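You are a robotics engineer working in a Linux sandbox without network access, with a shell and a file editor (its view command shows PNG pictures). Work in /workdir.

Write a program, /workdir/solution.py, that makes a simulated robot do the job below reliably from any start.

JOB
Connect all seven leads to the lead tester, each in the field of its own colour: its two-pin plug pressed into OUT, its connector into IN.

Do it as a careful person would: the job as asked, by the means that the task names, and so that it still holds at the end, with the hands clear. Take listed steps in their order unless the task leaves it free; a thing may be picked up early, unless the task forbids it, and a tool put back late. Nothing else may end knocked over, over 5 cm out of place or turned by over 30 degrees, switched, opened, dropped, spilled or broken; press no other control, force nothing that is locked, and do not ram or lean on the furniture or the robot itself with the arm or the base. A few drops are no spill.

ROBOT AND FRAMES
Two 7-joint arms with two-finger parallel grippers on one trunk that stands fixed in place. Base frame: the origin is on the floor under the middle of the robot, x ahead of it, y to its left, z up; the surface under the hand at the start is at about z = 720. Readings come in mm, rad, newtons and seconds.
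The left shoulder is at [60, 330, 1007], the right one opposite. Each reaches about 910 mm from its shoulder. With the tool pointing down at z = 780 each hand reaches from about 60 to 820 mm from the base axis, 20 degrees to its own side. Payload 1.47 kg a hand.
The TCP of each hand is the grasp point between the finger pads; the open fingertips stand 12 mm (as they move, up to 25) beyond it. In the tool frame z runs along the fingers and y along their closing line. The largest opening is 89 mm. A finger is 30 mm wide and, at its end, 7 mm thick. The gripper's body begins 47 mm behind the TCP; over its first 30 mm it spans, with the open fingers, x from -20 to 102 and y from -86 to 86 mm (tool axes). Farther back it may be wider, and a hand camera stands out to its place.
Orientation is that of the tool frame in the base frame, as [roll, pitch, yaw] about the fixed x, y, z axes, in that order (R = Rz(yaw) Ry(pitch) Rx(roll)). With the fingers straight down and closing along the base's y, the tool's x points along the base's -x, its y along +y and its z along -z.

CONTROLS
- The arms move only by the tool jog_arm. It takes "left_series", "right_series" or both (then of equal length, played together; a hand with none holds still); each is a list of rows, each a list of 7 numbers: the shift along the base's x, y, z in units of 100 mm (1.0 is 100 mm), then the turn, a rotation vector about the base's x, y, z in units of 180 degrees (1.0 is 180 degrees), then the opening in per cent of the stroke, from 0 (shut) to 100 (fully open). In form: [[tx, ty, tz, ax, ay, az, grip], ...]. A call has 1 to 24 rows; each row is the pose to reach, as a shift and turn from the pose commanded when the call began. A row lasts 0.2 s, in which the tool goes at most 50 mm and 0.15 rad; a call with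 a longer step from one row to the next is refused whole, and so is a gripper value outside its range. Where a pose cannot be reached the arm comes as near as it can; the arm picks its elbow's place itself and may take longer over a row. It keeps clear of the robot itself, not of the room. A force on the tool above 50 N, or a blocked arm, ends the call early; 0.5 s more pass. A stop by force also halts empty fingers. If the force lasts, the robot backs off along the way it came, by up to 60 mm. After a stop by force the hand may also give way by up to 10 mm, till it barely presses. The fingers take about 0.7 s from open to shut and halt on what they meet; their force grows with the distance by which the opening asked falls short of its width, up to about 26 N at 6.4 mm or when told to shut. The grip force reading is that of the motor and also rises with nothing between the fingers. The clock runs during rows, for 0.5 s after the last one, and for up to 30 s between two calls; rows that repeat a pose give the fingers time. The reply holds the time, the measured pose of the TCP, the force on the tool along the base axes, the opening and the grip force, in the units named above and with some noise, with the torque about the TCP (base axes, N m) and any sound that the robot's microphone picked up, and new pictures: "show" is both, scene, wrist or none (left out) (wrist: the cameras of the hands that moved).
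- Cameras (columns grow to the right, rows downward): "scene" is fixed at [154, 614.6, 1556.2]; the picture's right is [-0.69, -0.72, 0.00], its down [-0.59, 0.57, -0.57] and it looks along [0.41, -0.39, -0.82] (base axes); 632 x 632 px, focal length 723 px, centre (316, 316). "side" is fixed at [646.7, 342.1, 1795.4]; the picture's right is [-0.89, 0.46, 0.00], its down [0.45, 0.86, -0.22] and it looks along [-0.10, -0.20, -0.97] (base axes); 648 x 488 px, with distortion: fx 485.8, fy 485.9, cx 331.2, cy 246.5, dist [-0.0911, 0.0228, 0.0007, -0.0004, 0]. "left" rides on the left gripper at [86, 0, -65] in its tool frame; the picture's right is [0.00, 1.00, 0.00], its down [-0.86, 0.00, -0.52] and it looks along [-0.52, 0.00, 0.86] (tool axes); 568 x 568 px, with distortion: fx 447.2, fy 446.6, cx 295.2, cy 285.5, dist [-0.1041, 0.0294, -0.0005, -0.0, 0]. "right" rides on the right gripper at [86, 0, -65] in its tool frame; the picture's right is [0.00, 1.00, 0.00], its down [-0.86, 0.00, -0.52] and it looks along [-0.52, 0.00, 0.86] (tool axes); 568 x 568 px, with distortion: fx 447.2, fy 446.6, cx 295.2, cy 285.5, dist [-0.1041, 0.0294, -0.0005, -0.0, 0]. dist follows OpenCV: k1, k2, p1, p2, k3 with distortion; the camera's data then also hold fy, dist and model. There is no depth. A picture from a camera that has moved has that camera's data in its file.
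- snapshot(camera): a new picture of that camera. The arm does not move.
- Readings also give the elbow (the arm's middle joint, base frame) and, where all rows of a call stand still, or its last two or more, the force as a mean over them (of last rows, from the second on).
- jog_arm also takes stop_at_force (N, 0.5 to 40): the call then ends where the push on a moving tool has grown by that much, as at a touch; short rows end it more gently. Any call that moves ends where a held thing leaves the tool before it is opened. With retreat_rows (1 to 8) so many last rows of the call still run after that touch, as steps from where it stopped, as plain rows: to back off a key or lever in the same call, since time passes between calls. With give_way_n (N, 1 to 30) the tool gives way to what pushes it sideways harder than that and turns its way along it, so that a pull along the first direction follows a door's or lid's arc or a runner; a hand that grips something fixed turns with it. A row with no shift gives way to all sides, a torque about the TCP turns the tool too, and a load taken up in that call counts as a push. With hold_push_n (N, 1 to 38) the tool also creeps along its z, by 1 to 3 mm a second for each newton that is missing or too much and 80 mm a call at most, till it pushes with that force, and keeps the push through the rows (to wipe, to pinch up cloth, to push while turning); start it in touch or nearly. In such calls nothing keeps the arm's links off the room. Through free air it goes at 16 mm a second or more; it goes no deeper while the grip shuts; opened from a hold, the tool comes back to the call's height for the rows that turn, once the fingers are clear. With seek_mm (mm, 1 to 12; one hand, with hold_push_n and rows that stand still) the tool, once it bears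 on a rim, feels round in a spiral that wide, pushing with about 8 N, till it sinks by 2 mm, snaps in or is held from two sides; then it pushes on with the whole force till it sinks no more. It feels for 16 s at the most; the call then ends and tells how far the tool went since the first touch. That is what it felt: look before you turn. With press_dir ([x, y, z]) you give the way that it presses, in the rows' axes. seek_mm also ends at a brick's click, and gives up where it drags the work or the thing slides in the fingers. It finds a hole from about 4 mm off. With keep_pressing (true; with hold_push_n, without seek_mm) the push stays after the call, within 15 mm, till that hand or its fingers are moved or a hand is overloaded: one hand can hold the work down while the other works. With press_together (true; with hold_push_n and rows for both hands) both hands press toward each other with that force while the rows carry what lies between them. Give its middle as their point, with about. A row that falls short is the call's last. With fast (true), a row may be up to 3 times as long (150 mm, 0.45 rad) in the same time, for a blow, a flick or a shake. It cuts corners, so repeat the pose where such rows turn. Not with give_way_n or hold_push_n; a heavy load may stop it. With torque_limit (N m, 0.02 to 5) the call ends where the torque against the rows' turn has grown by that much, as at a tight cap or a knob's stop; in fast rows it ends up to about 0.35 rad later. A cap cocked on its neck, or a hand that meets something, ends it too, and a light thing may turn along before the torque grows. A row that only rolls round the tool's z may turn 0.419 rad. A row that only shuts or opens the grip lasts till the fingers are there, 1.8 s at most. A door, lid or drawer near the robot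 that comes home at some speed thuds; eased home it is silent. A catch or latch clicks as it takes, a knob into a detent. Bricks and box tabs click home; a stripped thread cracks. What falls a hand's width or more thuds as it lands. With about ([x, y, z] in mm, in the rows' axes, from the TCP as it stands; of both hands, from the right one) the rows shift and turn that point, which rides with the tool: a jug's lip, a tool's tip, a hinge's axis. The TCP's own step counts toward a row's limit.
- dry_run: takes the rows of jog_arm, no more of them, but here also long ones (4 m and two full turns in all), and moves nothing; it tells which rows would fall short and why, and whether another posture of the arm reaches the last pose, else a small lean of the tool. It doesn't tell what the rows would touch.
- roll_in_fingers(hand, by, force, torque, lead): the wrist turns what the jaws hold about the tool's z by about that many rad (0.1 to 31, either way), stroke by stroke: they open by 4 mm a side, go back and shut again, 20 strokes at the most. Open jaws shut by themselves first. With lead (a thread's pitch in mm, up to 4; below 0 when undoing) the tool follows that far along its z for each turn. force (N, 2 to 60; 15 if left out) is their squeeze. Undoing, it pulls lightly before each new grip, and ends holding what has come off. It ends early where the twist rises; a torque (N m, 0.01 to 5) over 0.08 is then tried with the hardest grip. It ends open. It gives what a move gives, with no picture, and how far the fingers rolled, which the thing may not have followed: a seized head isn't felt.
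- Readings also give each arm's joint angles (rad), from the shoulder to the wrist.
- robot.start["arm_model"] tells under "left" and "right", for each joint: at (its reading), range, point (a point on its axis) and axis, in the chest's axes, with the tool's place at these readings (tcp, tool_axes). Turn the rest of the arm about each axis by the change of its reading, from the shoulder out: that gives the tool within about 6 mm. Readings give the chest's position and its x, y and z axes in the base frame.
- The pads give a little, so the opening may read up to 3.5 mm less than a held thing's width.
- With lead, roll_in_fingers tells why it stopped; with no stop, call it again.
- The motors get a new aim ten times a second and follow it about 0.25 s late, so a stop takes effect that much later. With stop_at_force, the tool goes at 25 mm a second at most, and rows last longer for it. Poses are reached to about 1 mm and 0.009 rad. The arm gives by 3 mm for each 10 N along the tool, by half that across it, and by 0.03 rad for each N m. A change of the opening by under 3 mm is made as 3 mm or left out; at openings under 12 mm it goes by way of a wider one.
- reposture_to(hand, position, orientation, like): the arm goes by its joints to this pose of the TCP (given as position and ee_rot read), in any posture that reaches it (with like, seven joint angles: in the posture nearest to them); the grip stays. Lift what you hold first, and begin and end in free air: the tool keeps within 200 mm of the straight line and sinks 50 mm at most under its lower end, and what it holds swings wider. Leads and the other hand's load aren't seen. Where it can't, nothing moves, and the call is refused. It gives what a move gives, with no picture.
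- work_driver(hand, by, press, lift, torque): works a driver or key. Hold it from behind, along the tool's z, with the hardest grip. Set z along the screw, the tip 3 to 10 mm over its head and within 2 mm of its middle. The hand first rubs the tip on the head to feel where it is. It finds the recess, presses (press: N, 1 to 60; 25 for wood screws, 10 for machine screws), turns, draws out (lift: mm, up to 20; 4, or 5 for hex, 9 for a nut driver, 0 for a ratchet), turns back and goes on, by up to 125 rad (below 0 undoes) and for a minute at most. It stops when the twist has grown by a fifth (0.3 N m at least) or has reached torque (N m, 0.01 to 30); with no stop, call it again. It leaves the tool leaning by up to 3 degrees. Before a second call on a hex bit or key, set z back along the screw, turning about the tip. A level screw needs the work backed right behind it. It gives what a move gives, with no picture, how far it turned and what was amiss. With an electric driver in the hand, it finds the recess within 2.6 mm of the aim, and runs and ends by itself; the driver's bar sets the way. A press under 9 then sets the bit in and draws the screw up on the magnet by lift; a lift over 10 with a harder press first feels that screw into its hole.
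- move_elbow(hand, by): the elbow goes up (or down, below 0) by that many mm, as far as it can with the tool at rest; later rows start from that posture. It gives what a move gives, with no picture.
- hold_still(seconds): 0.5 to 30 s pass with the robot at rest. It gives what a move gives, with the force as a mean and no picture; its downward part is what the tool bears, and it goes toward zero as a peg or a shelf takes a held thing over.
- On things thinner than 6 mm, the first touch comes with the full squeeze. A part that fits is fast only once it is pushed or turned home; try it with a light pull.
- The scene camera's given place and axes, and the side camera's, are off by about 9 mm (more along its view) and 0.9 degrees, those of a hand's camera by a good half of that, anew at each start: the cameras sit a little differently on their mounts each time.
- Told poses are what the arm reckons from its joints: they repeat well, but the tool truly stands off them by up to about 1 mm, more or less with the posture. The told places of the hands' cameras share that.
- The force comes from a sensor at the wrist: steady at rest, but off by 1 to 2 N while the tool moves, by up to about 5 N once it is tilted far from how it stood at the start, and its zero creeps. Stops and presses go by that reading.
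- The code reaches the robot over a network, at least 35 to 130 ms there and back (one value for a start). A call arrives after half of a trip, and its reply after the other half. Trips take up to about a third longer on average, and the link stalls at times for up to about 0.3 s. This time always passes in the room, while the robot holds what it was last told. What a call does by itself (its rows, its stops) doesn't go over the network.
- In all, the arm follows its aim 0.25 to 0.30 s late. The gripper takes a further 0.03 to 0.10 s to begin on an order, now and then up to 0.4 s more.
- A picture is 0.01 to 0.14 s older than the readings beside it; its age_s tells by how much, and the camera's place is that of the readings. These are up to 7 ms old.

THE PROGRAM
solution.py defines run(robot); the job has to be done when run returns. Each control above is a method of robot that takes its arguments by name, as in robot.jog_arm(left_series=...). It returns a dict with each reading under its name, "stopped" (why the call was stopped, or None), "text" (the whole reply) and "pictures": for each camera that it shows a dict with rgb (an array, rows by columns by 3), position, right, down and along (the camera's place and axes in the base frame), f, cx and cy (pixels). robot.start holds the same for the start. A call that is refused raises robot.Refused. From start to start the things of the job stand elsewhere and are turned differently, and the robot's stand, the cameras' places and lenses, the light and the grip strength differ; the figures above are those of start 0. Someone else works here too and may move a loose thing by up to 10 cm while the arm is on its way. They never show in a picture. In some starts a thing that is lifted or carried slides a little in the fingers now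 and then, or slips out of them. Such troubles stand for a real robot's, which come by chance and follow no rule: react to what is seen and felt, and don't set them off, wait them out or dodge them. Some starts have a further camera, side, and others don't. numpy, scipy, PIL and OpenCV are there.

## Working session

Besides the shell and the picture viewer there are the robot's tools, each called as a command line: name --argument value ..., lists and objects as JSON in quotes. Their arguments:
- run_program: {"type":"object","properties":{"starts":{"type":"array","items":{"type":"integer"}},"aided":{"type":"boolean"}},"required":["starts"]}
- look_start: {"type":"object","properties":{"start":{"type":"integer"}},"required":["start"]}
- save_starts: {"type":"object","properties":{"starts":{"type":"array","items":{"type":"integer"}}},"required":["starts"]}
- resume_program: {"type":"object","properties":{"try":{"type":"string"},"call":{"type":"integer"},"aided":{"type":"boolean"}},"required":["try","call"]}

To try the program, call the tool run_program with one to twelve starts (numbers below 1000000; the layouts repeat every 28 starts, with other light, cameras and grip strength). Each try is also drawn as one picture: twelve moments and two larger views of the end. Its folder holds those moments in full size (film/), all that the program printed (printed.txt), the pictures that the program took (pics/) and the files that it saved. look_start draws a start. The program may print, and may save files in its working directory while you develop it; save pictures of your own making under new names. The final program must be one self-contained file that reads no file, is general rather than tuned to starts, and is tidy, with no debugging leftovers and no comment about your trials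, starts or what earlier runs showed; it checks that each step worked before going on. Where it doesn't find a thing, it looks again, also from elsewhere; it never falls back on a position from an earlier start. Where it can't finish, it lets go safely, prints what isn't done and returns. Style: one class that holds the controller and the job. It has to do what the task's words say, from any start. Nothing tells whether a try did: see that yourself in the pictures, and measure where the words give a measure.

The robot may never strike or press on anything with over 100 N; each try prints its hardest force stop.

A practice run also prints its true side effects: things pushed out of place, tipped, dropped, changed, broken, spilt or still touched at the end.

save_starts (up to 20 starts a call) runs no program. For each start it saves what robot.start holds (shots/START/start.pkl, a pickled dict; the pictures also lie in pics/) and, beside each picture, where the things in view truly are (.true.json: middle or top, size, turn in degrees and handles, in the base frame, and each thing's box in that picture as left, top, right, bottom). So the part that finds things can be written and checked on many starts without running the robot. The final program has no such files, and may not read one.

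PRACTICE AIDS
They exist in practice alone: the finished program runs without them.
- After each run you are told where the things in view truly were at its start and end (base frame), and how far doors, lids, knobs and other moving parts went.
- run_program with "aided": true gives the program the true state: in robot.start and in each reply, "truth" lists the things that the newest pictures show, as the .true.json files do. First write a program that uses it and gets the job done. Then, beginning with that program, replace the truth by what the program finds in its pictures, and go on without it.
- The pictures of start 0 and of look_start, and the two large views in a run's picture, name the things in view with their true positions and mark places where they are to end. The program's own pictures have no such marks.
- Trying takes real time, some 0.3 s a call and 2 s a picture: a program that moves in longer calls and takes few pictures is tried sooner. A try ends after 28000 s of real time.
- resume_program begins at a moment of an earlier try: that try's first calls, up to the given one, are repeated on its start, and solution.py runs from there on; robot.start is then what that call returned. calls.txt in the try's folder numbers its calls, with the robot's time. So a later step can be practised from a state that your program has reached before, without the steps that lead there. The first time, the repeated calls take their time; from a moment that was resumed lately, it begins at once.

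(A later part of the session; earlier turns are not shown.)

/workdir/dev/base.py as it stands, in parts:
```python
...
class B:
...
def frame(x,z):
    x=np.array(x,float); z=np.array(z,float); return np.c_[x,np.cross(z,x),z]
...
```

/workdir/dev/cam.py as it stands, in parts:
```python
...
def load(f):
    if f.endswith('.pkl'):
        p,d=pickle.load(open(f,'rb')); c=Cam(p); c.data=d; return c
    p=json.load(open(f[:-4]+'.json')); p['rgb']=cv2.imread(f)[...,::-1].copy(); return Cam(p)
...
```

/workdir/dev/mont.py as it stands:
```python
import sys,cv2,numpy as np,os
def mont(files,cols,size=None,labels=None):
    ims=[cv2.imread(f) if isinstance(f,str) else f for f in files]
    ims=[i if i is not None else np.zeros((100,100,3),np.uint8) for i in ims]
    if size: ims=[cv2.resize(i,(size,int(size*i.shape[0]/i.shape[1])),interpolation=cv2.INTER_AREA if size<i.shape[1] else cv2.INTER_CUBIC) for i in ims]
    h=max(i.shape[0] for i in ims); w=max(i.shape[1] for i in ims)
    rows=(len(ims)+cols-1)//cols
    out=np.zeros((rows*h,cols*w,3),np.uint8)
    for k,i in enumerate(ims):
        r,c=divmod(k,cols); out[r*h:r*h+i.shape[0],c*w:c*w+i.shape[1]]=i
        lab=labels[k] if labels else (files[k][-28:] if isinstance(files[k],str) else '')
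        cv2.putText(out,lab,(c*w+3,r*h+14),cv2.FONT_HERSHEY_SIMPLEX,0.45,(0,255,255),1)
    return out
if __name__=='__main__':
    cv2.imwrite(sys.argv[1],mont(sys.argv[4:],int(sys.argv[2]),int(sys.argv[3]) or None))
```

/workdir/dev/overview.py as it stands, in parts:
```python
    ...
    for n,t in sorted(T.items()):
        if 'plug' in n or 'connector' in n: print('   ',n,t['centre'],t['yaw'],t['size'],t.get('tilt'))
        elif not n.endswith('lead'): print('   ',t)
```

View /workdir/view/a.png

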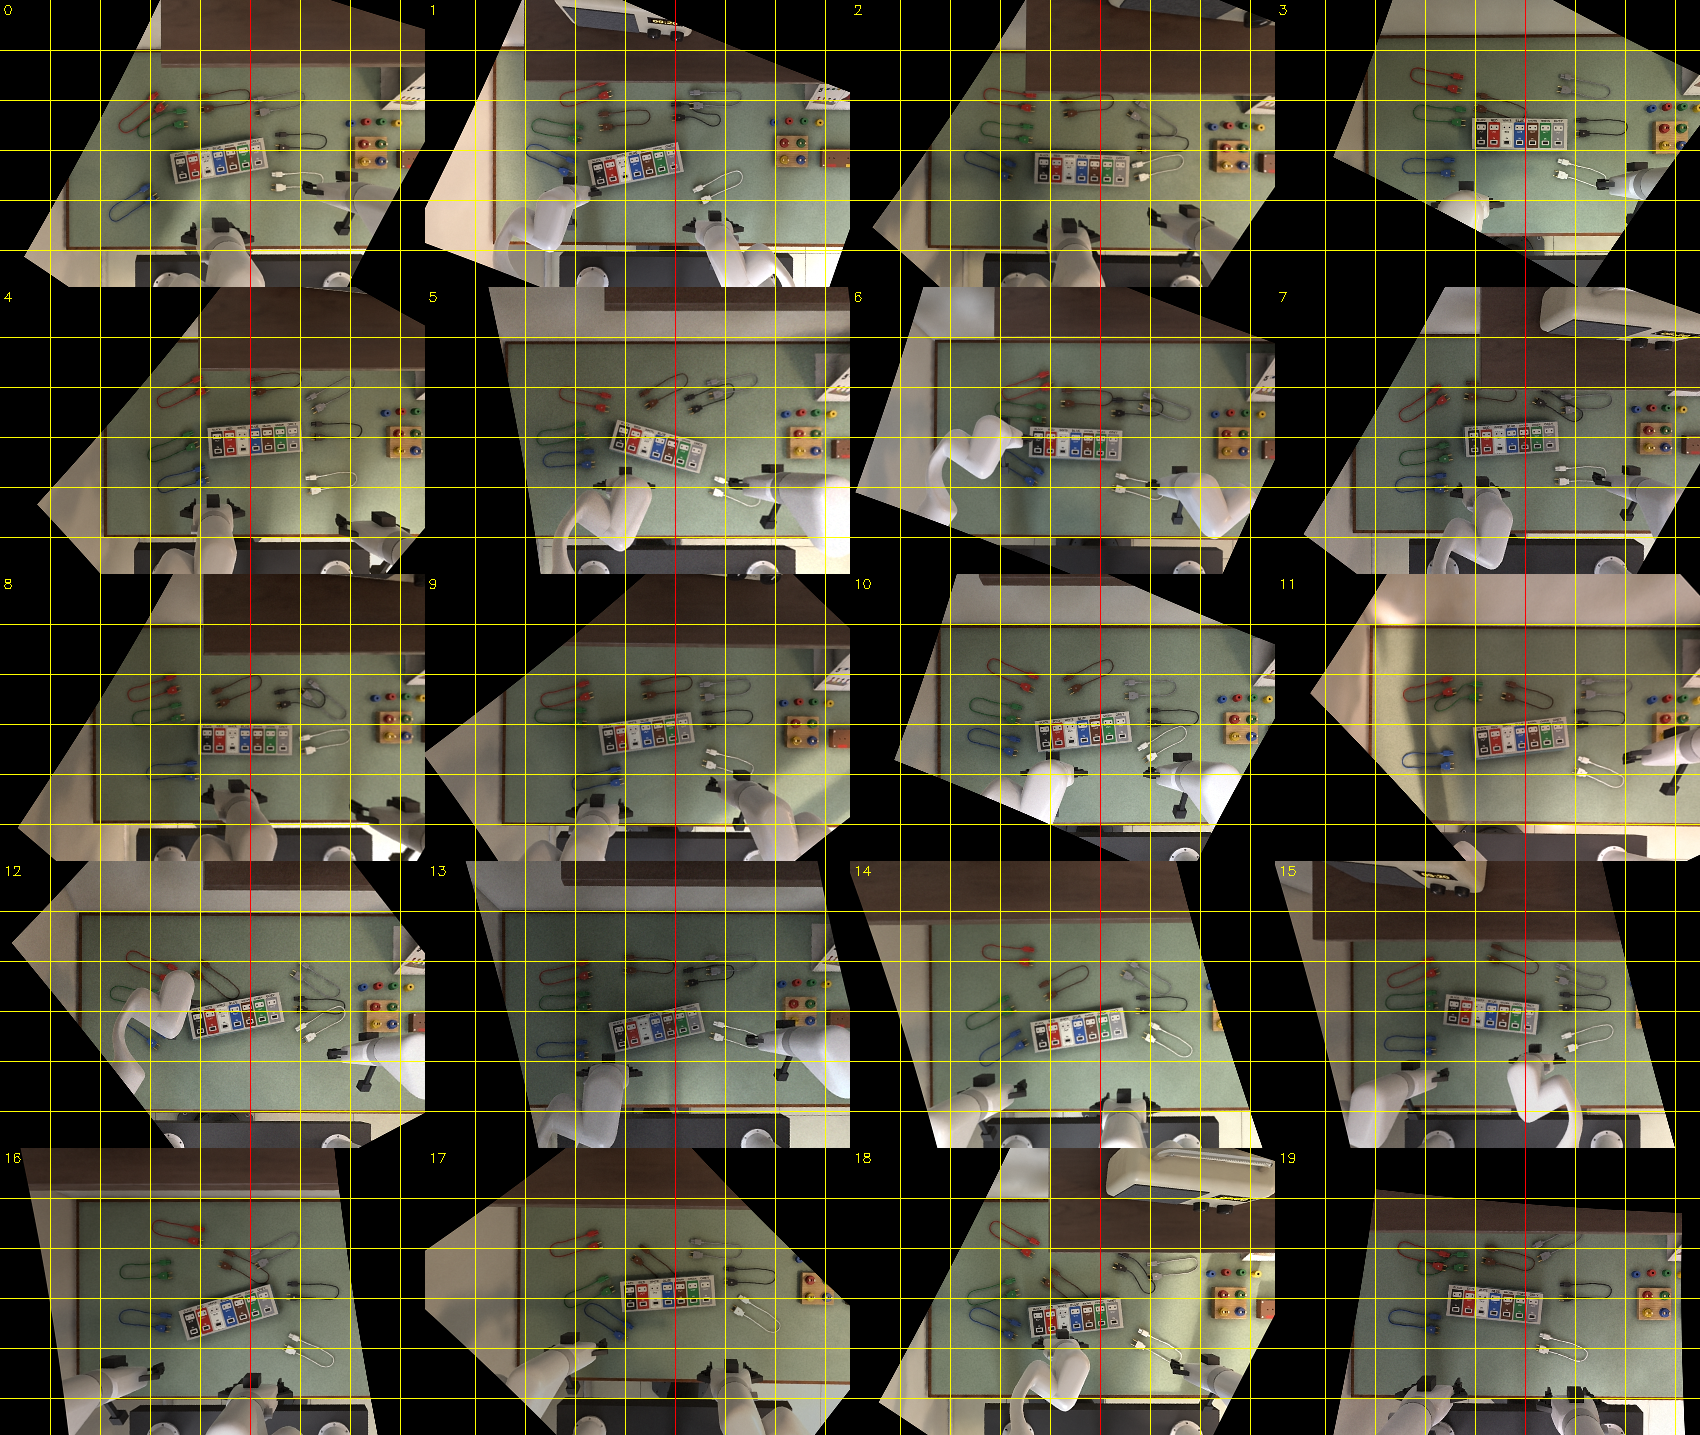

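```bash
cd /workdir; mkdir -p src; cat > src/a_geom.py <<'E'
import numpy as np
import cv2
from scipy.optimize import least_squares
from scipy.spatial.transform import Rotation

X, Y, Z = np.eye(3)
HANDS = ('left', 'right')
DOWN = np.diag([-1.0, 1.0, -1.0])
TABLE = 720.0


# ---------------------------------------------------------------- geometry
# A pose is a 4 x 4 matrix in mm.

def turn(vector):
    return cv2.Rodrigues(np.asarray(vector, float))[0]


def turn_vector(matrix):
    return Rotation.from_matrix(matrix[:3, :3]).as_rotvec()


def pose(position=(0, 0, 0), axes=np.eye(3)):
    out = np.eye(4)
    out[:3, :3], out[:3, 3] = axes, position
    return out


def inverse(T):
    return pose(-T[:3, :3].T @ T[:3, 3], T[:3, :3].T)


def apply(T, points):
    return np.asarray(points, float) @ T[:3, :3].T + T[:3, 3]


def shifted(T, by):
    return pose(T[:3, 3] + by, T[:3, :3])


def small_move(six):
    return pose(six[:3], turn(six[3:6]))


def flat_pose(x, y, z, yaw):
    return pose((x, y, z), turn(Z * yaw))


def yaw_of(T):
    return np.arctan2(T[1, 0], T[0, 0])


def unit(vector):
    return vector / max(np.linalg.norm(vector), 1e-9)


def distance(A, B):
    """How far two poses are apart: mm and rad."""
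    return np.linalg.norm(A[:3, 3] - B[:3, 3]), np.linalg.norm(turn_vector(A @ inverse(B)))


# ---------------------------------------------------------------- cameras
# A view is a dict: the picture, the lens, and the camera's pose as told and as calibrated.

def make_view(picture, mount=np.eye(4)):
    u, _, vt = np.linalg.svd(np.array([picture[k] for k in ('right', 'down', 'along')], float).T)
    told = pose(picture['position'], u @ vt)
    return {'rgb': np.ascontiguousarray(picture['rgb']), 'told': told, 'pose': told @ mount,
            'f': np.array([picture['f'], picture.get('fy', picture['f'])], float),
            'c': np.array([picture['cx'], picture['cy']], float),
            'dist': np.array(picture.get('dist', np.zeros(5)), float)}


def project(view, points, camera=None):
    """Pixels of points in the base frame; what lies far outside the picture gets -1000."""
    q = apply(inverse(view['pose'] if camera is None else camera), points)
    depth = np.maximum(q[..., 2], 1e-3)
    x, y = np.clip(q[..., 0] / depth, -9, 9), np.clip(q[..., 1] / depth, -9, 9)
    k1, k2, p1, p2, k3 = view['dist']
    r = x * x + y * y
    radial = 1 + r * (k1 + r * (k2 + r * k3))
    out = np.stack([x * radial + 2 * p1 * x * y + p2 * (r + 2 * x * x),
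                    y * radial + p1 * (r + 2 * y * y) + 2 * p2 * x * y], -1) * view['f'] + view['c']
    return np.where(r[..., None] < 2.0, out, -1000.0)


def inside(view, pixels, margin=2):
    height, width = view['rgb'].shape[:2]
    return ((pixels >= margin) & (pixels <= np.array([width, height]) - 1 - margin)).all(-1)


def sample(image, pixels):
    pixels = pixels.astype(np.float32)
    return cv2.remap(image, pixels[..., 0], pixels[..., 1], cv2.INTER_LINEAR, borderMode=cv2.BORDER_REPLICATE)


def grid(x0, x1, y0, y1, step):
    """Points of a plane's patch; rows run along x and columns along y."""
    x, y = np.meshgrid(np.arange(x0, x1 + step / 2, step), np.arange(y0, y1 + step / 2, step), indexing='ij')
    return np.stack([x, y, np.zeros_like(x)], -1)


def peak(score):
    """Place (row, column; between the cells) and height of a map's maximum."""
    at = np.array(np.unravel_index(np.argmax(score), score.shape))
    fine = at.astype(float)
    for axis, step in enumerate(np.eye(2, dtype=int)):
        if 0 < at[axis] < score.shape[axis] - 1:
            a, b, c = score[tuple(at - step)], score[tuple(at)], score[tuple(at + step)]
            fine[axis] += 0.5 * (a - c) / min(a - 2 * b + c, -1e-9)
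    return fine, float(score[tuple(at)])

E
cat > src/b_tester.py <<'E'

# ---------------------------------------------------------------- the tester
# Its frame lies on its top at the middle field's OUT: x away from the IN row, y along the row.

FIELDS = ('grey', 'green', 'brown', 'blue', 'white', 'red', 'black')
FIELD_PAINT = {'grey': (150, 150, 152), 'green': (50, 135, 70), 'brown': (110, 62, 42), 'blue': (50, 95, 180),
               'white': (235, 235, 230), 'red': (195, 45, 42), 'black': (42, 42, 45)}
PITCH = 48.0
IN_ROW = -56.0
PIN_OFFSET = 9.5
TESTER_HEIGHT = 50.0
TESTER_NEAR, TESTER_FAR, TESTER_END = -82.0, 34.0, 178.0


def socket_place(colour, kind):
    return np.array([0.0 if kind == 'plug' else IN_ROW, PITCH * (FIELDS.index(colour) - 3), 0.0])


def opening_places():
    """Middles of the 21 openings: per field the two holes of OUT, then IN."""
    return np.array([socket_place(colour, kind) + side * PIN_OFFSET * Y for colour in FIELDS
                     for kind, side in (('plug', -1), ('plug', 1), ('connector', 0))])


OPENINGS = opening_places()


def panel_picture(points):
    """Colours of the tester's top at points of its frame."""
    x, y = points[..., 0], points[..., 1]
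    index = np.clip(np.round(y / PITCH) + 3, 0, 6).astype(int)
    side = np.abs(y - PITCH * (index - 3))
    out = np.full(x.shape + (3,), 205.0, np.float32)
    field = (side < 21.5) & (x > -75) & (x < 18.5)
    out[field] = np.array([FIELD_PAINT[c] for c in FIELDS])[index[field]]
    out[((side < 17) & (np.abs(x) < 10)) | ((side < 14) & (np.abs(x - IN_ROW) < 9))] = 215
    out[(np.hypot(side - PIN_OFFSET, x) < 2.65) | ((side < 9) & (np.abs(x - IN_ROW) < 4.75))] = 30
    return out


def contrast(rgb):
    """Brightness and two colour differences, on a logarithmic scale."""
    r, g, b = np.moveaxis(np.log(rgb.astype(np.float32) + 12), -1, 0)
    return np.stack([(r + g + b) / 3, r - g, b - (r + g) / 2], -1)


def find_tester(views, step=3.0):
    """Rough pose of the tester and how well its panel matches (up to 1)."""
    plane = grid(250, 980, -480, 640, step) + Z * (TABLE + TESTER_HEIGHT)
    top, weight = np.zeros(plane.shape, np.float32), np.zeros(plane.shape[:2], np.float32)
    for view in views:
        pixels = project(view, plane)
        seen = open_sight(view, pixels) / np.linalg.norm(plane - view['pose'][:3, 3], axis=-1).astype(np.float32)
        better = seen > weight
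        top[better] = sample(contrast(cv2.GaussianBlur(view['rgb'], (0, 0), 1.2)), pixels)[better]
        weight = np.maximum(weight, seen)
    top[weight == 0] = np.median(top[weight > 0], axis=0)
    top -= cv2.GaussianBlur(top, (0, 0), 30 / step)
    patch = grid(-150, 150, -201, 201, step)
    middle = X * (TESTER_NEAR + TESTER_FAR) / 2
    best = (-1.0, None)
    for yaw in np.radians(np.arange(-40, 41, 2.0)):
        local = patch @ turn(Z * yaw) + middle
        mask = ((np.abs(local[..., 0] - middle[0]) < 54) & (np.abs(local[..., 1]) < 174)).astype(np.float32)
        model = cv2.GaussianBlur(contrast(panel_picture(local)), (0, 0), 0.6)
        model = (model - model[mask > 0].mean(0)) * mask[..., None]
        power = cv2.matchTemplate((top ** 2).sum(-1), mask, cv2.TM_CCORR)
        score = cv2.matchTemplate(top, model, cv2.TM_CCORR) / np.sqrt((power + 20) * (model ** 2).sum())
        at, height = peak(score)
        if height > best[0]:
            place = plane[0, 0] - patch[0, 0] + np.append(at * step, 0)
            best = (height, pose(place, turn(Z * yaw)) @ pose(-middle))
    return best[1], best[0]


def opening_template(half_x, half_y, step, is_pocket):
    fine = grid(-half_x - step * 0.375, half_x + step * 0.375, -half_y - step * 0.375, half_y + step * 0.375, step / 4)
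    x, y = fine[..., 0], fine[..., 1]
    dark = (np.abs(x) < 4.75) & (np.abs(y) < 9) if is_pocket else np.hypot(x, y) < 2.65
    return cv2.GaussianBlur(cv2.resize(1 - dark.astype(np.float32), None, fx=0.25, fy=0.25,
                                       interpolation=cv2.INTER_AREA), (0, 0), 0.5 / step)


def see_openings(view, tester, reach):
    """Indices and pixels of the openings that show unhidden within reach (mm) of where they are expected."""
    step = 0.25
    grey = cv2.cvtColor(view['rgb'], cv2.COLOR_RGB2GRAY).astype(np.float32)
    found = {}
    for is_pocket, half_x, half_y in ((False, 5.5, 5.5), (True, 7.5, 12.0)):
        template = opening_template(half_x, half_y, step, is_pocket)
        patch = grid(-half_x - reach, half_x + reach, -half_y - reach, half_y + reach, step)
        for index, place in enumerate(OPENINGS):
            if (index % 3 == 2) != is_pocket:
                continue
            corners = project(view, apply(tester, place + grid(-6, 6, -6, 6, 12)))
            if not open_sight(view, corners).all():
                continue
            image = sample(grey, project(view, apply(tester, place + patch)))
            at, height = peak(cv2.matchTemplate(image, template, cv2.TM_CCOEFF_NORMED))
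            offset = np.append(at * step - reach, 0)
            if height > 0.85 and np.abs(offset).max() < reach - step:
                found[index] = project(view, apply(tester, place + offset))
    order = sorted(found)
    return np.array(order, int), np.array([found[k] for k in order]).reshape(-1, 2)


def fit_tester(view, tester, indices, pixels, freedom):
    """The tester's pose that explains the seen openings; freedom: how far each of its 6 values may stray."""
    def misfit(six):
        moved = tester @ small_move(six * freedom)
        return np.append((project(view, apply(moved, OPENINGS[indices])) - pixels).ravel() / 0.3, six)
    fit = least_squares(misfit, np.zeros(6), loss='soft_l1')
    errors = np.linalg.norm(fit.fun[:-6].reshape(-1, 2), axis=1) * 0.3
    return tester @ small_move(fit.x * freedom), errors


def track_tester(view, tester, reach=8.0):
    """The tester's pose in one view and the openings that agree with it, or None."""
    for reach, freedom in ((reach, (9, 9, 2, 0.005, 0.005, 0.04)), (2.5, (3, 3, 3, 0.01, 0.01, 0.02))):
        indices, pixels = see_openings(view, tester, reach)
        if len(indices) < 3:
            return None
        tester, errors = fit_tester(view, tester, indices, pixels, np.array(freedom))
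    good = errors < 1.5
    return (tester, indices[good], pixels[good]) if good.sum() >= 3 else None


def calibrate(sightings, tester):
    """Fit the cameras' mounts and the tester's pose to sightings: (view, indices, pixels)."""
    mount_spread = np.array([5, 5, 5, 0.01, 0.01, 0.01])
    arm_spread = np.array([0.4, 0.4, 0.4, 0.001, 0.001, 0.001])

    def unpack(values):
        found = flat_pose(*(tester[:2, 3] + values[:2]), TABLE + TESTER_HEIGHT + values[2] * 3,
                          yaw_of(tester) + values[3] * 0.01)
        return found, {hand: small_move(values[4 + 6 * k:10 + 6 * k] * mount_spread) for k, hand in enumerate(HANDS)}

    def misfit(values):
        found, mounts = unpack(values)
        out = [values[2:3], values[4:]]
        for (view, indices, pixels), stray in zip(sightings, values[16:].reshape(-1, 6)):
            camera = view['told'] @ mounts[view['hand']] @ small_move(stray * arm_spread)
            out.append((project(view, apply(found, OPENINGS[indices]), camera) - pixels).ravel() / 0.3)
        return np.concatenate(out)

    return unpack(least_squares(misfit, np.zeros(16 + 6 * len(sightings)), loss='soft_l1', f_scale=2.0).x)

E
cat > src/a2_hand.py <<'E'

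# ---------------------------------------------------------------- the hand

def tip_length(gap):
    """How far the fingertips stand beyond the TCP at an opening."""
    return 12.0 + np.sqrt(55.0 ** 2 - (gap / 2 - 9.0) ** 2) - 42.0


def box_corners(x0, x1, y0, y1, z0, z1):
    return np.array([(x, y, z) for x in (x0, x1) for y in (y0, y1) for z in (z0, z1)], float)


def finger_blocks(gap):
    """Convex blocks (tool frame) that hold the fingers and their links."""
    tip, half = tip_length(gap), gap / 2
    blocks = [box_corners(-15, 15, half, half + 7, tip - 45, tip),
              box_corners(-13, 13, half, half + 14, tip - 50, tip - 14),
              np.vstack([box_corners(-14, 14, half, half + 22, tip - 50, tip - 36),
                         box_corners(-14, 14, half, half + 42, tip - 66, tip - 56)])]
    return blocks + [block * (1, -1, 1) for block in blocks]


def finger_mask(view, margin=7):
    """Pixels that the hand's own fingers may cover."""
    mask = np.zeros(view['rgb'].shape[:2], np.uint8)
    for block in finger_blocks(view['gap']):
        q = apply(inverse(view['pose']) @ view['tool'], block)
        flat = q[:, :2] / np.maximum(q[:, 2:], 5)
        flat *= 1 + view['dist'][0] * np.minimum((flat ** 2).sum(1, keepdims=True), 0.8)
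        cv2.fillConvexPoly(mask, cv2.convexHull(np.round(flat * view['f'] + view['c']).astype(np.int32)), 1)
    return cv2.dilate(mask, np.ones((2 * margin + 1,) * 2, np.uint8))


def open_sight(view, pixels):
    """True where pixels lie in the picture and not on the fingers."""
    return inside(view, pixels) & (sample(view['fingers'], pixels) == 0)

E
cat > dev/lib.py <<'E'
import pickle,glob,sys,os,json
for f in sorted(glob.glob('/workdir/src/[a-m]*.py')): exec(compile(open(f).read(),f,'exec'))
sys.path.insert(0,'/workdir/dev')
from mont import mont
CAMT=pose([86,0,-65],np.array([[0,1,0],[-0.8572,0,-0.515],[-0.515,0,0.8572]]).T)
def startview(s,h):
    d=pickle.load(open(f'/workdir/shots/{s}/start.pkl','rb'))
    v=make_view(d['pictures'][h]); v['hand']=h; v['gap']=d[h+'_finger_gap']
    v['tool']=pose(d[h+'_position'],Rotation.from_euler('xyz',d[h+'_ee_rot']).as_matrix()); v['fingers']=finger_mask(v); return v
def save(f,rgb): cv2.imwrite(f,np.ascontiguousarray(rgb[...,::-1]))
E
cat > dev/t1.py <<'E'
import sys,time; sys.path.insert(0,'dev')
from lib import *
ims=[]
for s in range(28):
    vs=[startview(s,h) for h in HANDS]
    t=time.time(); T,sc=find_tester(vs); t1=time.time()-t
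    rs=[track_tester(v,T) for v in vs]
    print(s,np.round(T[:3,3],1),round(np.degrees(yaw_of(T)),1),round(sc,2),[None if r is None else (len(r[1]),np.round(r[0][:3,3],1).tolist()) for r in rs],round(t1,2),round(time.time()-t,2))
    if s<3:
      for v,r in zip(vs,rs):
        im=v['rgb'].copy(); im[v['fingers']>0]+=40
        if r:
          for p in r[2]: cv2.circle(im,tuple(np.round(p).astype(int)),2,(255,255,0),-1)
        ims.append(im[...,::-1])
cv2.imwrite('view/a.png',mont(ims,3))
E
python3 dev/t1.py
```

```text
0 [589.4 146.1 770. ] 8.0 0.67 [(21, [584.0, 149.0, 786.2]), (9, [586.8, 147.3, 764.3])] 0.44 0.52
1 [552.5 170.6 770. ] 12.0 0.71 [(15, [555.0, 168.7, 764.4]), None] 0.43 0.49
2 [559.6  88.3 770. ] -2.0 0.81 [(19, [556.9, 89.1, 776.3]), (10, [555.9, 86.2, 775.7])] 0.43 0.52
3 [670.3  32.6 770. ] 0.0 0.74 [(16, [669.4, 30.6, 769.9]), (6, [669.9, 35.0, 771.3])] 0.43 0.5
4 [627.8 -10.7 770. ] 4.0 0.72 [(13, [625.2, -8.9, 774.7]), (4, [627.1, -19.2, 774.5])] 0.43 0.52
5 [609.8  74.2 770. ] -16.0 0.54 [(13, [595.2, 78.7, 789.9]), None] 0.43 0.49
6 [602.4 112.6 770. ] -4.0 0.66 [(9, [603.3, 116.8, 781.5]), (9, [594.4, 112.7, 774.5])] 0.42 0.49
7 [612.5  62.4 770. ] 4.0 0.63 [(14, [600.0, 68.1, 791.4]), None] 0.45 0.51
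8 [574.3  47.2 770. ] 0.0 0.78 [(19, [570.2, 48.3, 777.0]), (11, [566.0, 42.2, 773.8])] 0.43 0.52
9 [598.8 120.8 770. ] 10.0 0.65 [(18, [591.6, 121.1, 776.4]), (6, [609.0, 114.5, 770.3])] 0.43 0.51
10 [595.6  65.3 770. ] 6.0 0.75 [(21, [597.1, 64.7, 767.1]), None] 0.43 0.5
11 [555.5  50.1 770. ] 8.0 0.46 [None, (9, [554.5, 49.2, 771.9])] 0.43 0.46
12 [605.4  75.6 770. ] 14.0 0.55 [(7, [598.0, 76.3, 778.4]), (9, [601.8, 78.2, 778.7])] 0.43 0.5
13 [545.2  79.4 770. ] 12.0 0.69 [(19, [550.5, 76.8, 761.2]), None] 0.44 0.5
14 [566.2  83.9 770. ] 8.0 0.7 [(19, [560.0, 86.6, 782.5]), (15, [553.1, 83.2, 773.7])] 0.44 0.54
15 [603.8 111.9 770. ] -8.0 0.68 [(21, [603.5, 112.2, 773.9]), (9, [595.4, 113.9, 781.5])] 0.44 0.54
16 [575.6  72.  770. ] 14.0 0.72 [(20, [570.2, 77.1, 782.7]), (16, [564.3, 71.3, 776.1])] 0.44 0.55
17 [639.7  35.1 770. ] 4.0 0.72 [(14, [641.7, 35.3, 767.3]), (10, [637.6, 26.3, 776.4])] 0.45 0.52
18 [563.2 115.6 770. ] 6.0 0.62 [(16, [556.9, 116.8, 784.3]), (7, [550.6, 116.3, 781.7])] 0.43 0.51
19 [608.8 115.9 770. ] -4.0 0.69 [(21, [603.1, 117.0, 777.3]), None] 0.43 0.5
20 [579.6   6.3 770. ] -10.0 0.74 [(16, [574.8, 9.7, 780.2]), (5, [577.1, 10.7, 770.2])] 0.43 0.5
21 [648.1  96.6 770. ] -14.0 0.43 [None, (7, [644.2, 94.9, 774.0])] 0.43 0.47
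22 [577.5  88.7 770. ] -12.0 0.48 [None, (11, [577.7, 91.6, 766.9])] 0.43 0.47
23 [683.  285.5 770. ] -28.0 0.31 [None, None] 0.42 0.43
24 [594.   67.6 770. ] -16.0 0.82 [(21, [593.6, 67.8, 773.2]), (13, [589.9, 68.0, 773.3])] 0.44 0.53
25 [645.8  86.  770. ] -8.0 0.43 [None, (4, [639.7, 84.9, 774.4])] 0.43 0.46
26 [604.6 -29.5 770. ] 0.0 0.63 [(12, [598.4, -25.6, 779.5]), None] 0.43 0.48
27 [626.2  44.5 770. ] -2.0 0.78 [(14, [623.8, 45.6, 773.3]), (14, [622.9, 45.7, 777.0])] 0.42 0.5
```

```bash
cd /workdir; sed -i 's/TESTER_HEIGHT = 50.0/TESTER_HEIGHT = 55.0/' src/b_tester.py; cat > dev/xbase.py <<'E'

import time,pickle
def facing(heading,lean=0.0):
    """Tool axes: camera side toward heading (rad), fingers leaning that way by lean (rad)."""
    return turn(Z*(heading-np.pi))@DOWN@turn(Y*lean)
def grip_pose(lean,along,depth,gap):
    """tool pose in the part's frame (x: toward its tip, z: upper face); finger's low corner at (along, depth)"""
    z=X*np.sin(lean)-Z*np.cos(lean); x=X*np.cos(lean)+Z*np.sin(lean)
    return pose(along*X+depth*Z+15*x-tip_length(gap)*z,np.c_[x,np.cross(z,x),z])
rad=np.radians
class XB:
    def __init__(s,robot):
        s.robot=robot; s.now=robot.start; s.mount={h:np.eye(4) for h in HANDS}; s.n=0
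        s.opening={h:s.now[h+'_finger_gap'] for h in HANDS}; s.t0=time.time()
    def tool(s,h): return pose(s.now[h+'_position'],Rotation.from_euler('xyz',s.now[h+'_ee_rot']).as_matrix())
    def move(s,h,*targets,gap=None,step=45,swing=0.14,rest=0,**kw):
        if gap is not None: s.opening[h]=gap
        at=s.tool(h); path=[]
        for T in targets:
            d,a=distance(T,at); n=int(max(1,np.ceil(max(d/step,a/swing)))); w=turn_vector(T@inverse(at))
            path+=[pose(at[:3,3]+(T[:3,3]-at[:3,3])*k/n,turn(w*k/n)@at[:3,:3]) for k in range(1,n+1)]; at=T
        path=(path or [at]); path+=path[-1:]*rest
        while path:
            o=s.tool(h); rows=[]
            for T in path[:24]:
                w=turn_vector(T@inverse(o))
                if np.linalg.norm(w)>2.9: break
                rows.append([*((T[:3,3]-o[:3,3])/100),*(w/np.pi),min(100,s.opening[h]/0.889)])
            path=path[len(rows):]; t=time.time()
            s.now=s.robot.jog_arm(**{h+'_series':np.array(rows).tolist()},**kw); r=s.now
            M=s.tool(h)
            print(f"{h} n={len(rows)} t={r['time_s']} real={time.time()-t:.1f} p={M[:3,3]} err={np.round(M[:3,3]-at[:3,3],1)} {np.round(turn_vector(M@inverse(at)),3)} F={r.get(h+'_mean force',r[h+'_ft_force'])} gap={r[h+'_finger_gap']} q={np.round(r[h+'_joint angles'],2)} {r['stopped'] or ''} {r.get('sound','')}",flush=True)
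            if r['stopped']: break
        return s.now
    def look(s,h,tag=''):
        r=s.robot.snapshot(camera=h); s.n+=1; s.snapped=r
        v=make_view(r['pictures'][h],s.mount.get(h,np.eye(4))); v['hand']=h
        if h in HANDS:
            v['gap']=s.now[h+'_finger_gap']; v['tool']=s.tool(h); v['fingers']=finger_mask(v)
        v['truth']=r.get('truth')
        pickle.dump(v,open(f'v{s.n:03d}_{h}_{tag}.pkl','wb'))
        return v
    def aim(s,h,point,heading,dip,far):
        """tool pose whose camera looks at point (seen ~12 deg above the axis) from far mm; lean=dip"""
        R=facing(heading,dip); d=R@np.array([-np.sin(rad(25)),0,np.cos(rad(25))])
        d=R@np.array([-np.sin(rad(20)),0,np.cos(rad(20))])
        return pose(np.array(point)-d*far-R@np.array([86,0,-65]),R)
    def park(s,h):
        k=1 if h=='left' else -1
        s.move(h,pose([330,k*380,1030],DOWN))
    def calib(s):
        vs=[]
        for h,k in(('left',1),('right',-1)):
            s.move(h,pose([400,k*140+50,1090],DOWN),gap=89); vs.append(s.look(h,'survey')); s.park(h)
        T,sc=find_tester(vs); print('tester',T[:3,3],np.degrees(yaw_of(T)),sc)
        sight=[]
        for h,k in(('left',1),('right',-1)):
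            c=apply(T,[-28,k*70,0])
            for hd,lean,far in((0,0,260),(0,-35,200),(0,20,190),(60,25,200),(100,50,190)):
                s.move(h,s.aim(h,c,np.pi+k*rad(hd),rad(lean),far)); v=s.look(h,'cal')
                r=track_tester(v,T,14.)
                if r is None: print('none'); continue
                print(len(r[1]),r[0][:3,3]); sight.append((v,r[1],r[2]))
            s.move(h,shifted(s.tool(h),Z*80)); s.park(h)
        T,s.mount=calibrate(sight,T); s.tester=T
        print('cal',T[:3,3],np.degrees(yaw_of(T)),{h:(m[:3,3],turn_vector(m)) for h,m in s.mount.items()})
        for v,i,p in sight:
            v['pose']=v['told']@s.mount[v['hand']]; r=track_tester(v,T,3.); print(v['hand'],len(r[1]),np.round((inverse(T)@r[0])[:3,3],2),np.round(turn_vector(inverse(T)@r[0]),4))
        pickle.dump((T,s.mount),open('cal.pkl','wb'))
E
cat > dev/e3.py <<'E'
def run(robot):
    b=XB(robot); b.calib()
E
cat src/a_*.py src/a2*.py src/b*.py dev/xbase.py dev/e3.py > solution.py
```

```text
(no output)
```

run_program --starts '[0,4]' --aided true

```text
start 0: the program ran to its end; ended at 37 s after 30 calls; force stops 0; side effects: none; picture: runs/005_start0/film.png
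truly, at the start (base frame, mm): black lead middle [629.0, -224.0, 723.0]; black lead plug middle [604.0, -115.0, 727.0], turned 0.0 degrees; black lead connector middle [656.0, -117.0, 727.0], turned 0.0 degrees; red lead middle [720.0, 462.0, 723.0]; red lead plug middle [767.0, 360.0, 727.0], turned -142.0 degrees; red lead connector middle [806.0, 393.0, 727.0], turned -142.0 degrees; white lead middle [477.0, -208.0, 723.0]; white lead plug middle [449.0, -100.0, 727.0], turned 1.0 degrees; white lead connector middle [501.0, -101.0, 727.0], turned 1.0 degrees; blue lead middle [368.0, 503.0, 723.0]; blue lead plug middle [403.0, 397.0, 727.0], turned -148.0 degrees; blue lead connector middle [447.0, 426.0, 727.0], turned -148.0 degrees; brown lead middle [802.0, 78.0, 723.0]; brown lead plug middle [758.0, 181.0, 727.0], turned 10.0 degrees; brown lead connector middle [809.0, 188.0, 727.0], turned 10.0 degrees; green lead middle [695.0, 386.0, 723.0]
truly, at the end (base frame, mm): black lead middle [629.0, -224.0, 723.0]; black lead plug middle [604.0, -115.0, 727.0], turned 0.0 degrees; black lead connector middle [656.0, -117.0, 727.0], turned 0.0 degrees; red lead middle [720.0, 462.0, 723.0]; red lead plug middle [767.0, 360.0, 727.0], turned -142.0 degrees; red lead connector middle [806.0, 393.0, 727.0], turned -142.0 degrees; white lead middle [477.0, -208.0, 723.0]; white lead plug middle [449.0, -100.0, 727.0], turned 1.0 degrees; white lead connector middle [501.0, -101.0, 727.0], turned 1.0 degrees; blue lead middle [368.0, 503.0, 723.0]; blue lead plug middle [403.0, 397.0, 727.0], turned -148.0 degrees; blue lead connector middle [447.0, 426.0, 727.0], turned -148.0 degrees; brown lead middle [802.0, 78.0, 723.0]; brown lead plug middle [758.0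, 181.0, 727.0], turned 10.0 degrees; brown lead connector middle [809.0, 188.0, 727.0], turned 10.0 degrees; green lead middle [695.0, 386.0, 723.0]
-0.7 -0.5 -0.7] [-0.001  0.005 -0.002] F=[-0.2, -0.5, -0.3] gap=88.9 q=[ 0.08  0.2  -0.41  2.13  1.    1.25 -2.29]  
left n=14 t=21.7 real=0.9 p=[ 329.3  380.8 1030.3] err=[-0.7  0.8  0.3] [ 0.004 -0.002  0.   ] F=[-0.1, -0.3, -0.2] gap=88.9 q=[ 0.31 -0.78 -0.35  2.46 -0.25  1.43 -3.05]  
right n=12 t=24.7 real=0.7 p=[573.2  74.  954.6] err=[ 1.  -0.6  0.3] [-0.004 -0.002 -0.   ] F=[0.3, -0.1, 0.5] gap=88.9 q=[ 0.78  0.69 -0.19  1.1   0.12  1.36 -2.53]  
15 [584.90371301 148.43696343 764.60681762]
right n=5 t=26.6 real=0.4 p=[518.2  75.6 885.4] err=[-0.8  1.  -0.4] [ 0.003 -0.     0.006] F=[0.4, -1.1, -1.4] gap=88.9 q=[ 1.32  0.4  -0.56  2.   -0.58  0.43 -1.82]  
13 [589.96448085 148.75989297 769.85980586]
right n=7 t=28.6 real=0.5 p=[609.8  74.1 876. ] err=[-23.9  -0.5   1.5] [ 0.005 -0.197  0.   ] F=[-0.1, 0.2, 0.1] gap=88.9 q=[ 0.61  1.23 -0.07  0.34  0.16  1.69 -2.55]  
13 [583.21324404 148.49558138 763.70102014]
right n=8 t=30.9 real=0.5 p=[608.6  15.4 879. ] err=[-0.5 -0.4  0. ] [-0.001  0.005 -0.005] F=[0.3, 0.3, -0.4] gap=88.9 q=[ 0.43  0.74 -0.02  1.27  0.48  1.22 -1.86]  
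12 [582.92765324 146.70637137 762.58837317]
right n=6 t=32.9 real=0.5 p=[558.2 -24.2 833. ] err=[0.5 0.2 1.1] [-0.001 -0.001  0.001] F=[2.0, -0.6, -2.5] gap=88.9 q=[ 0.21  0.44  0.18  2.06  1.4   0.66 -2.22]  
14 [583.67783484 149.86116635 764.36557338]
right n=2 t=34.0 real=0.3 p=[557.1 -24.5 911.8] err=[-1.1 -0.3 -1.2] [-0.003  0.001 -0.001] F=[1.9, -0.7, -2.7] gap=88.9 q=[ 0.21  0.27  0.16  2.07  1.25  0.72 -1.99]  
right n=14 t=37.4 real=0.8 p=[ 330.7 -379.4 1030. ] err=[0.7 0.6 0. ] [-0.001  0.001 -0.001] F=[0.0, 0.3, 0.0] gap=88.9 q=[ 0.3  -0.77 -0.35  2.46 -0.24  1.43 -3.06]  
cal [580.55096821 145.73514493 775.42622707] 9.664662117098171 {'left': (array([-3.75310326, -6.76912861,  7.42533862]), array([0.00147502, 0.00086355, 0.00481246])), 'right': (array([ -3.85900022,   1.89903555, -11.26996297]), array([ 0.00234961,  0.00568587, -0.00061415]))}
left 17 [ 0.29  0.03 -0.09] [-0.     -0.0009 -0.0003]
left 14 [ 0.55  0.11 -0.06] [0.0012 0.0008 0.0005]
left 14 [0.34 0.77 0.07] [-0.0004 -0.0004  0.0004]
left 13 [ 0.13 -0.34  0.37] [ 0.0008 -0.0001 -0.    ]
left 13 [ 0.71 -0.34  0.46] [ 0.0006 -0.0016  0.001 ]
right 15 [-0.63  0.49 -0.07] [-0.0006  0.0021  0.0003]
right 13 [-0.72  0.41  0.44] [0.0013 0.0003 0.0027]
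right 13 [-0.51  0.04 -0.33] [-0.0026  0.0016 -0.0005]
right 12 [ 0.03 -0.51 -1.02] [-0.0033  0.0025 -0.0004]
right 14 [-0.42 -0.28 -0.63] [0.0002 0.0039 0.    ]

start 4: the program ran to its end; ended at 42 s after 30 calls; force stops 0; side effects: none; picture: runs/005_start4/film.png
truly, at the start (base frame, mm): black lead middle [630.0, -374.0, 723.0]; black lead plug middle [604.0, -265.0, 727.0], turned 0.0 degrees; black lead connector middle [656.0, -267.0, 727.0], turned 0.0 degrees; red lead middle [767.0, 304.0, 723.0]; red lead plug middle [789.0, 194.0, 727.0], turned -155.0 degrees; red lead connector middle [835.0, 217.0, 727.0], turned -155.0 degrees; white lead middle [432.0, -352.0, 723.0]; white lead plug middle [393.0, -248.0, 727.0], turned 7.0 degrees; white lead connector middle [445.0, -243.0, 727.0], turned 7.0 degrees; blue lead middle [424.0, 304.0, 723.0]; blue lead plug middle [430.0, 192.0, 727.0], turned -164.0 degrees; blue lead connector middle [479.0, 209.0, 727.0], turned -164.0 degrees; brown lead middle [829.0, -133.0, 723.0]; brown lead plug middle [784.0, -30.0, 727.0], turned 10.0 degrees; brown lead connector middle [836.0, -23.0, 727.0], turned 10.0 degrees; green lead middle [550.0, 344.0, 723.0]
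truly, at the end (base frame, mm): black lead middle [630.0, -374.0, 723.0]; black lead plug middle [604.0, -265.0, 727.0], turned 0.0 degrees; black lead connector middle [656.0, -267.0, 727.0], turned 0.0 degrees; red lead middle [767.0, 304.0, 723.0]; red lead plug middle [789.0, 194.0, 727.0], turned -155.0 degrees; red lead connector middle [835.0, 217.0, 727.0], turned -155.0 degrees; white lead middle [432.0, -352.0, 723.0]; white lead plug middle [393.0, -248.0, 727.0], turned 7.0 degrees; white lead connector middle [445.0, -243.0, 727.0], turned 7.0 degrees; blue lead middle [424.0, 304.0, 723.0]; blue lead plug middle [430.0, 192.0, 727.0], turned -164.0 degrees; blue lead connector middle [479.0, 209.0, 727.0], turned -164.0 degrees; brown lead middle [829.0, -133.0, 723.0]; brown lead plug middle [784.0, -30.0, 727.0], turned 10.0 degrees; brown lead connector middle [836.0, -23.0, 727.0], turned 10.0 degrees; green lead middle [550.0, 344.0, 723.0]
r=[-0.2  0.2 -0.4] [-0.001  0.003  0.002] F=[-0.4, 0.3, 0.6] gap=88.8 q=[ 0.34  0.24 -0.33  2.09  1.19  1.04 -2.14]  
left n=14 t=23.9 real=0.8 p=[ 330.5  380.  1029.7] err=[ 0.5  0.  -0.3] [0.002 0.    0.002] F=[0.0, -0.1, 0.1] gap=88.8 q=[ 0.39 -0.79 -0.4   2.46 -0.29  1.44 -3.  ]  
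right n=10 t=27.3 real=0.8 p=[596.9 -74.2 953.5] err=[-0.4 -0.8 -0.8] [0. 0. 0.] F=[-0.1, 0.2, 0.0] gap=88.8 q=[ 2.81 -0.72 -2.03  1.47 -0.65  1.36 -2.32]  
15 [625.84894504  -1.2180036  772.27282131]
right n=5 t=29.2 real=0.5 p=[543.8 -73.9 885.6] err=[-0.3 -0.5 -0.2] [-0.003  0.002  0.003] F=[-0.1, 0.0, -0.3] gap=88.8 q=[ 2.68 -0.28 -2.13  2.24 -1.3   0.52 -1.58]  
13 [626.67922084  -1.2637439  774.7313062 ]
right n=7 t=32.2 real=0.7 p=[644.7 -72.2 876.6] err=[-14.1   1.2   2.1] [-0.002 -0.12  -0.005] F=[0.3, -0.1, 0.2] gap=88.8 q=[ 3.07 -1.28 -1.76  0.83 -1.08  1.8  -2.38]  
13 [625.18425679  -1.4151492  771.52556483]
right n=8 t=34.6 real=0.5 p=[ 633.5 -131.6  879.9] err=[-0.7  0.6  0.9] [ 0.    -0.001  0.005] F=[-0.1, 0.3, 0.4] gap=88.8 q=[ 2.54 -1.34 -1.61  1.34 -0.91  1.5  -1.37]  
13 [627.71305392  -5.66296416 770.79316424]
right n=6 t=37.4 real=0.6 p=[ 583.2 -174.1  830.5] err=[ 0.4 -1.8 -1.4] [-0.006  0.001 -0.001] F=[-0.8, 0.1, 0.6] gap=88.8 q=[ 1.92 -1.6  -1.7   2.07 -1.06  0.78 -0.83]  
14 [626.59640639  -5.96536572 769.95525962]
right n=2 t=38.6 real=0.3 p=[ 583.1 -172.8  910.8] err=[-0.1  1.3  0.3] [ 0.     0.    -0.002] F=[-0.2, 0.4, 0.9] gap=88.8 q=[ 1.91 -1.51 -1.55  2.08 -0.95  0.86 -0.76]  
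right n=14 t=42.2 real=0.8 p=[ 329.8 -381.2 1029.5] err=[-0.2 -1.2 -0.5] [-0.002  0.007 -0.006] F=[0.5, 0.2, 0.2] gap=88.8 q=[ 1.48 -1.5  -0.73  2.34 -0.86  2.08 -2.22]  
cal [622.85619556  -5.49290208 775.12143609] 4.085551596442376 {'left': (array([ 2.60665296,  0.49639125, -2.31791624]), array([0.00087647, 0.0041981 , 0.01154761])), 'right': (array([-2.98645445, -0.31773937, -4.29520816]), array([ 0.00435259, -0.00452287, -0.00189051]))}
left 17 [ 0.36 -0.04  0.43] [-0.0006 -0.0017  0.    ]
left 14 [ 0.49  0.37 -0.08] [0.0022 0.0005 0.0008]
left 13 [-0.34  0.5   0.44] [ 0.001  -0.0025 -0.    ]
left 13 [ 0.29 -0.28 -0.25] [ 0.0007 -0.0018 -0.0006]
left 13 [ 0.72 -0.26  0.13] [-0.0009  0.0008  0.0027]
right 15 [-0.51  0.05 -0.18] [0.0002 0.0003 0.0006]
right 13 [-0.46  0.22 -0.01] [-0.0003  0.0005 -0.    ]
right 13 [-0.15  0.23 -0.15] [ 0.0002 -0.0007  0.0004]
right 13 [ 0.44 -0.72 -0.1 ] [-0.0004 -0.0003 -0.0024]
right 14 [-0.39 -0.03 -0.32] [-0.0004 -0.0008  0.0008]
```

```bash
cd /workdir; python3 - <<'E'
s=open('dev/xbase.py').read()
s=s.replace("import time,pickle","import time,pickle,builtins\n_log=open('log.txt','w')\ndef print(*a,**k):\n    k['flush']=True; builtins.print(*a,file=_log,**k)")
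s+='''
    def truth(s,name):
        for t in s.snapped['truth']:
            if t['name']==name: return t
def upright(tester,colour,kind,height):
    """part frame standing over its socket, its middle height mm over the top; upper face toward the robot"""
    return tester@pose(socket_place(colour,kind)+Z*height,np.c_[-Z,-Y,-X])
'''
open('dev/xbase.py','w').write(s)
E
cat > dev/e4.py <<'E'
def run(robot):
    b=XB(robot); b.tester,b.mount=pickle.load(open('/workdir/runs/005_start0/cal.pkl','rb')); h='right'
    b.move('left',pose([520,560,900],np.c_[Z,np.cross(-Y,Z),-Y]@turn(Y*0.2)))
    P=flat_pose(449,-100,727.5,rad(91)); G=grip_pose(rad(55),-7,-6,28)
    b.move(h,shifted(P@G,Z*100),shifted(P@G,Z*20),gap=45); b.move(h,P@G,stop_at_force=8); b.move(h,gap=0); b.look(h)
    b.move(h,shifted(P@G,Z*300),step=25,rest=5); b.look('left'); b.look('side')
    U=lambda ht,du=0,dv=0: b.tester@pose([du,dv,0])@inverse(b.tester)@upright(b.tester,'white','plug',ht)@G
    b.move(h,U(270,-190,-270),step=20,rest=8); b.look('left'); b.look('side'); b.look(h)
    b.move(h,U(170,-150,-200),step=15); b.look('left'); b.look('side')
    b.move(h,U(100,-60,-110),step=15); b.look('left'); b.look('side')
    b.move(h,U(60,0,0),step=15); b.look('left'); b.look('side'); b.look(h)
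    b.move(h,U(33)); b.look(h)
    b.move(h,U(17),step=2,stop_at_force=5); b.look(h); print(b.truth('white lead plug'))
    r=b.move(h,rest=3,hold_push_n=20,press_dir=[0,0,-1]); b.look(h); print(b.truth('white lead plug'))
    b.look('left'); b.look('side'); print(b.truth('white lead connector'))
E
cat > dev/mk.sh <<'E'
cat src/[a-m]*.py dev/xbase.py $1 > solution.py
E
cat > dev/vw.py <<'E'
import sys; sys.path.insert(0,'/workdir/dev')
from lib import *
d=sys.argv[1]; cols=int(sys.argv[2]); size=int(sys.argv[3])
fs=sorted(glob.glob(d+'/v*.pkl'))
if len(sys.argv)>4:
    sel=[]
    for a in sys.argv[4:]:
        if a[0].isdigit():
            lo,hi=(a.split('-')+[a])[:2]; sel+=[f for f in fs if int(lo)<=int(os.path.basename(f)[1:].split('_')[0])<=int(hi)]
        else: sel+=[f for f in fs if a in os.path.basename(f)]
    fs=sel
cv2.imwrite('/workdir/view/a.png',mont([pickle.load(open(f,'rb'))['rgb'][...,::-1].copy() for f in fs],cols,size,[os.path.basename(f)[:-4] for f in fs]))
E
sh dev/mk.sh dev/e4.py
```

```text
(no output)
```

run_program --starts '[0]' --aided true

```text
start 0: the program ran to its end; ended at 32 s after 30 calls; force stops 0; side effects: white lead plug is still touched; picture: runs/006_start0/film.png
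truly, at the start (base frame, mm): black lead middle [629.0, -224.0, 723.0]; black lead plug middle [604.0, -115.0, 727.0], turned 0.0 degrees; black lead connector middle [656.0, -117.0, 727.0], turned 0.0 degrees; red lead middle [720.0, 462.0, 723.0]; red lead plug middle [767.0, 360.0, 727.0], turned -142.0 degrees; red lead connector middle [806.0, 393.0, 727.0], turned -142.0 degrees; white lead middle [477.0, -208.0, 723.0]; white lead plug middle [449.0, -100.0, 727.0], turned 1.0 degrees; white lead connector middle [501.0, -101.0, 727.0], turned 1.0 degrees; blue lead middle [368.0, 503.0, 723.0]; blue lead plug middle [403.0, 397.0, 727.0], turned -148.0 degrees; blue lead connector middle [447.0, 426.0, 727.0], turned -148.0 degrees; brown lead middle [802.0, 78.0, 723.0]; brown lead plug middle [758.0, 181.0, 727.0], turned 10.0 degrees; brown lead connector middle [809.0, 188.0, 727.0], turned 10.0 degrees; green lead middle [695.0, 386.0, 723.0]
truly, at the end (base frame, mm): black lead middle [629.0, -224.0, 723.0]; black lead plug middle [604.0, -115.0, 727.0], turned 0.0 degrees; black lead connector middle [656.0, -117.0, 727.0], turned 0.0 degrees; red lead middle [720.0, 462.0, 723.0]; red lead plug middle [767.0, 360.0, 727.0], turned -142.0 degrees; red lead connector middle [806.0, 393.0, 727.0], turned -142.0 degrees; white lead middle [560.0, 73.0, 809.0]; white lead plug middle [573.0, 193.0, 790.0], turned 100.0 degrees; white lead connector middle [559.0, -88.0, 740.0], turned 178.0 degrees; blue lead middle [368.0, 503.0, 723.0]; blue lead plug middle [403.0, 397.0, 727.0], turned -148.0 degrees; blue lead connector middle [447.0, 426.0, 727.0], turned -148.0 degrees; brown lead middle [802.0, 78.0, 723.0]; brown lead plug middle [758.0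, 181.0, 727.0], turned 10.0 degrees; brown lead connector middle [809.0, 188.0, 727.0], turned 10.0 degrees; green lead middle [695.0, 386.0, 723.0]
```

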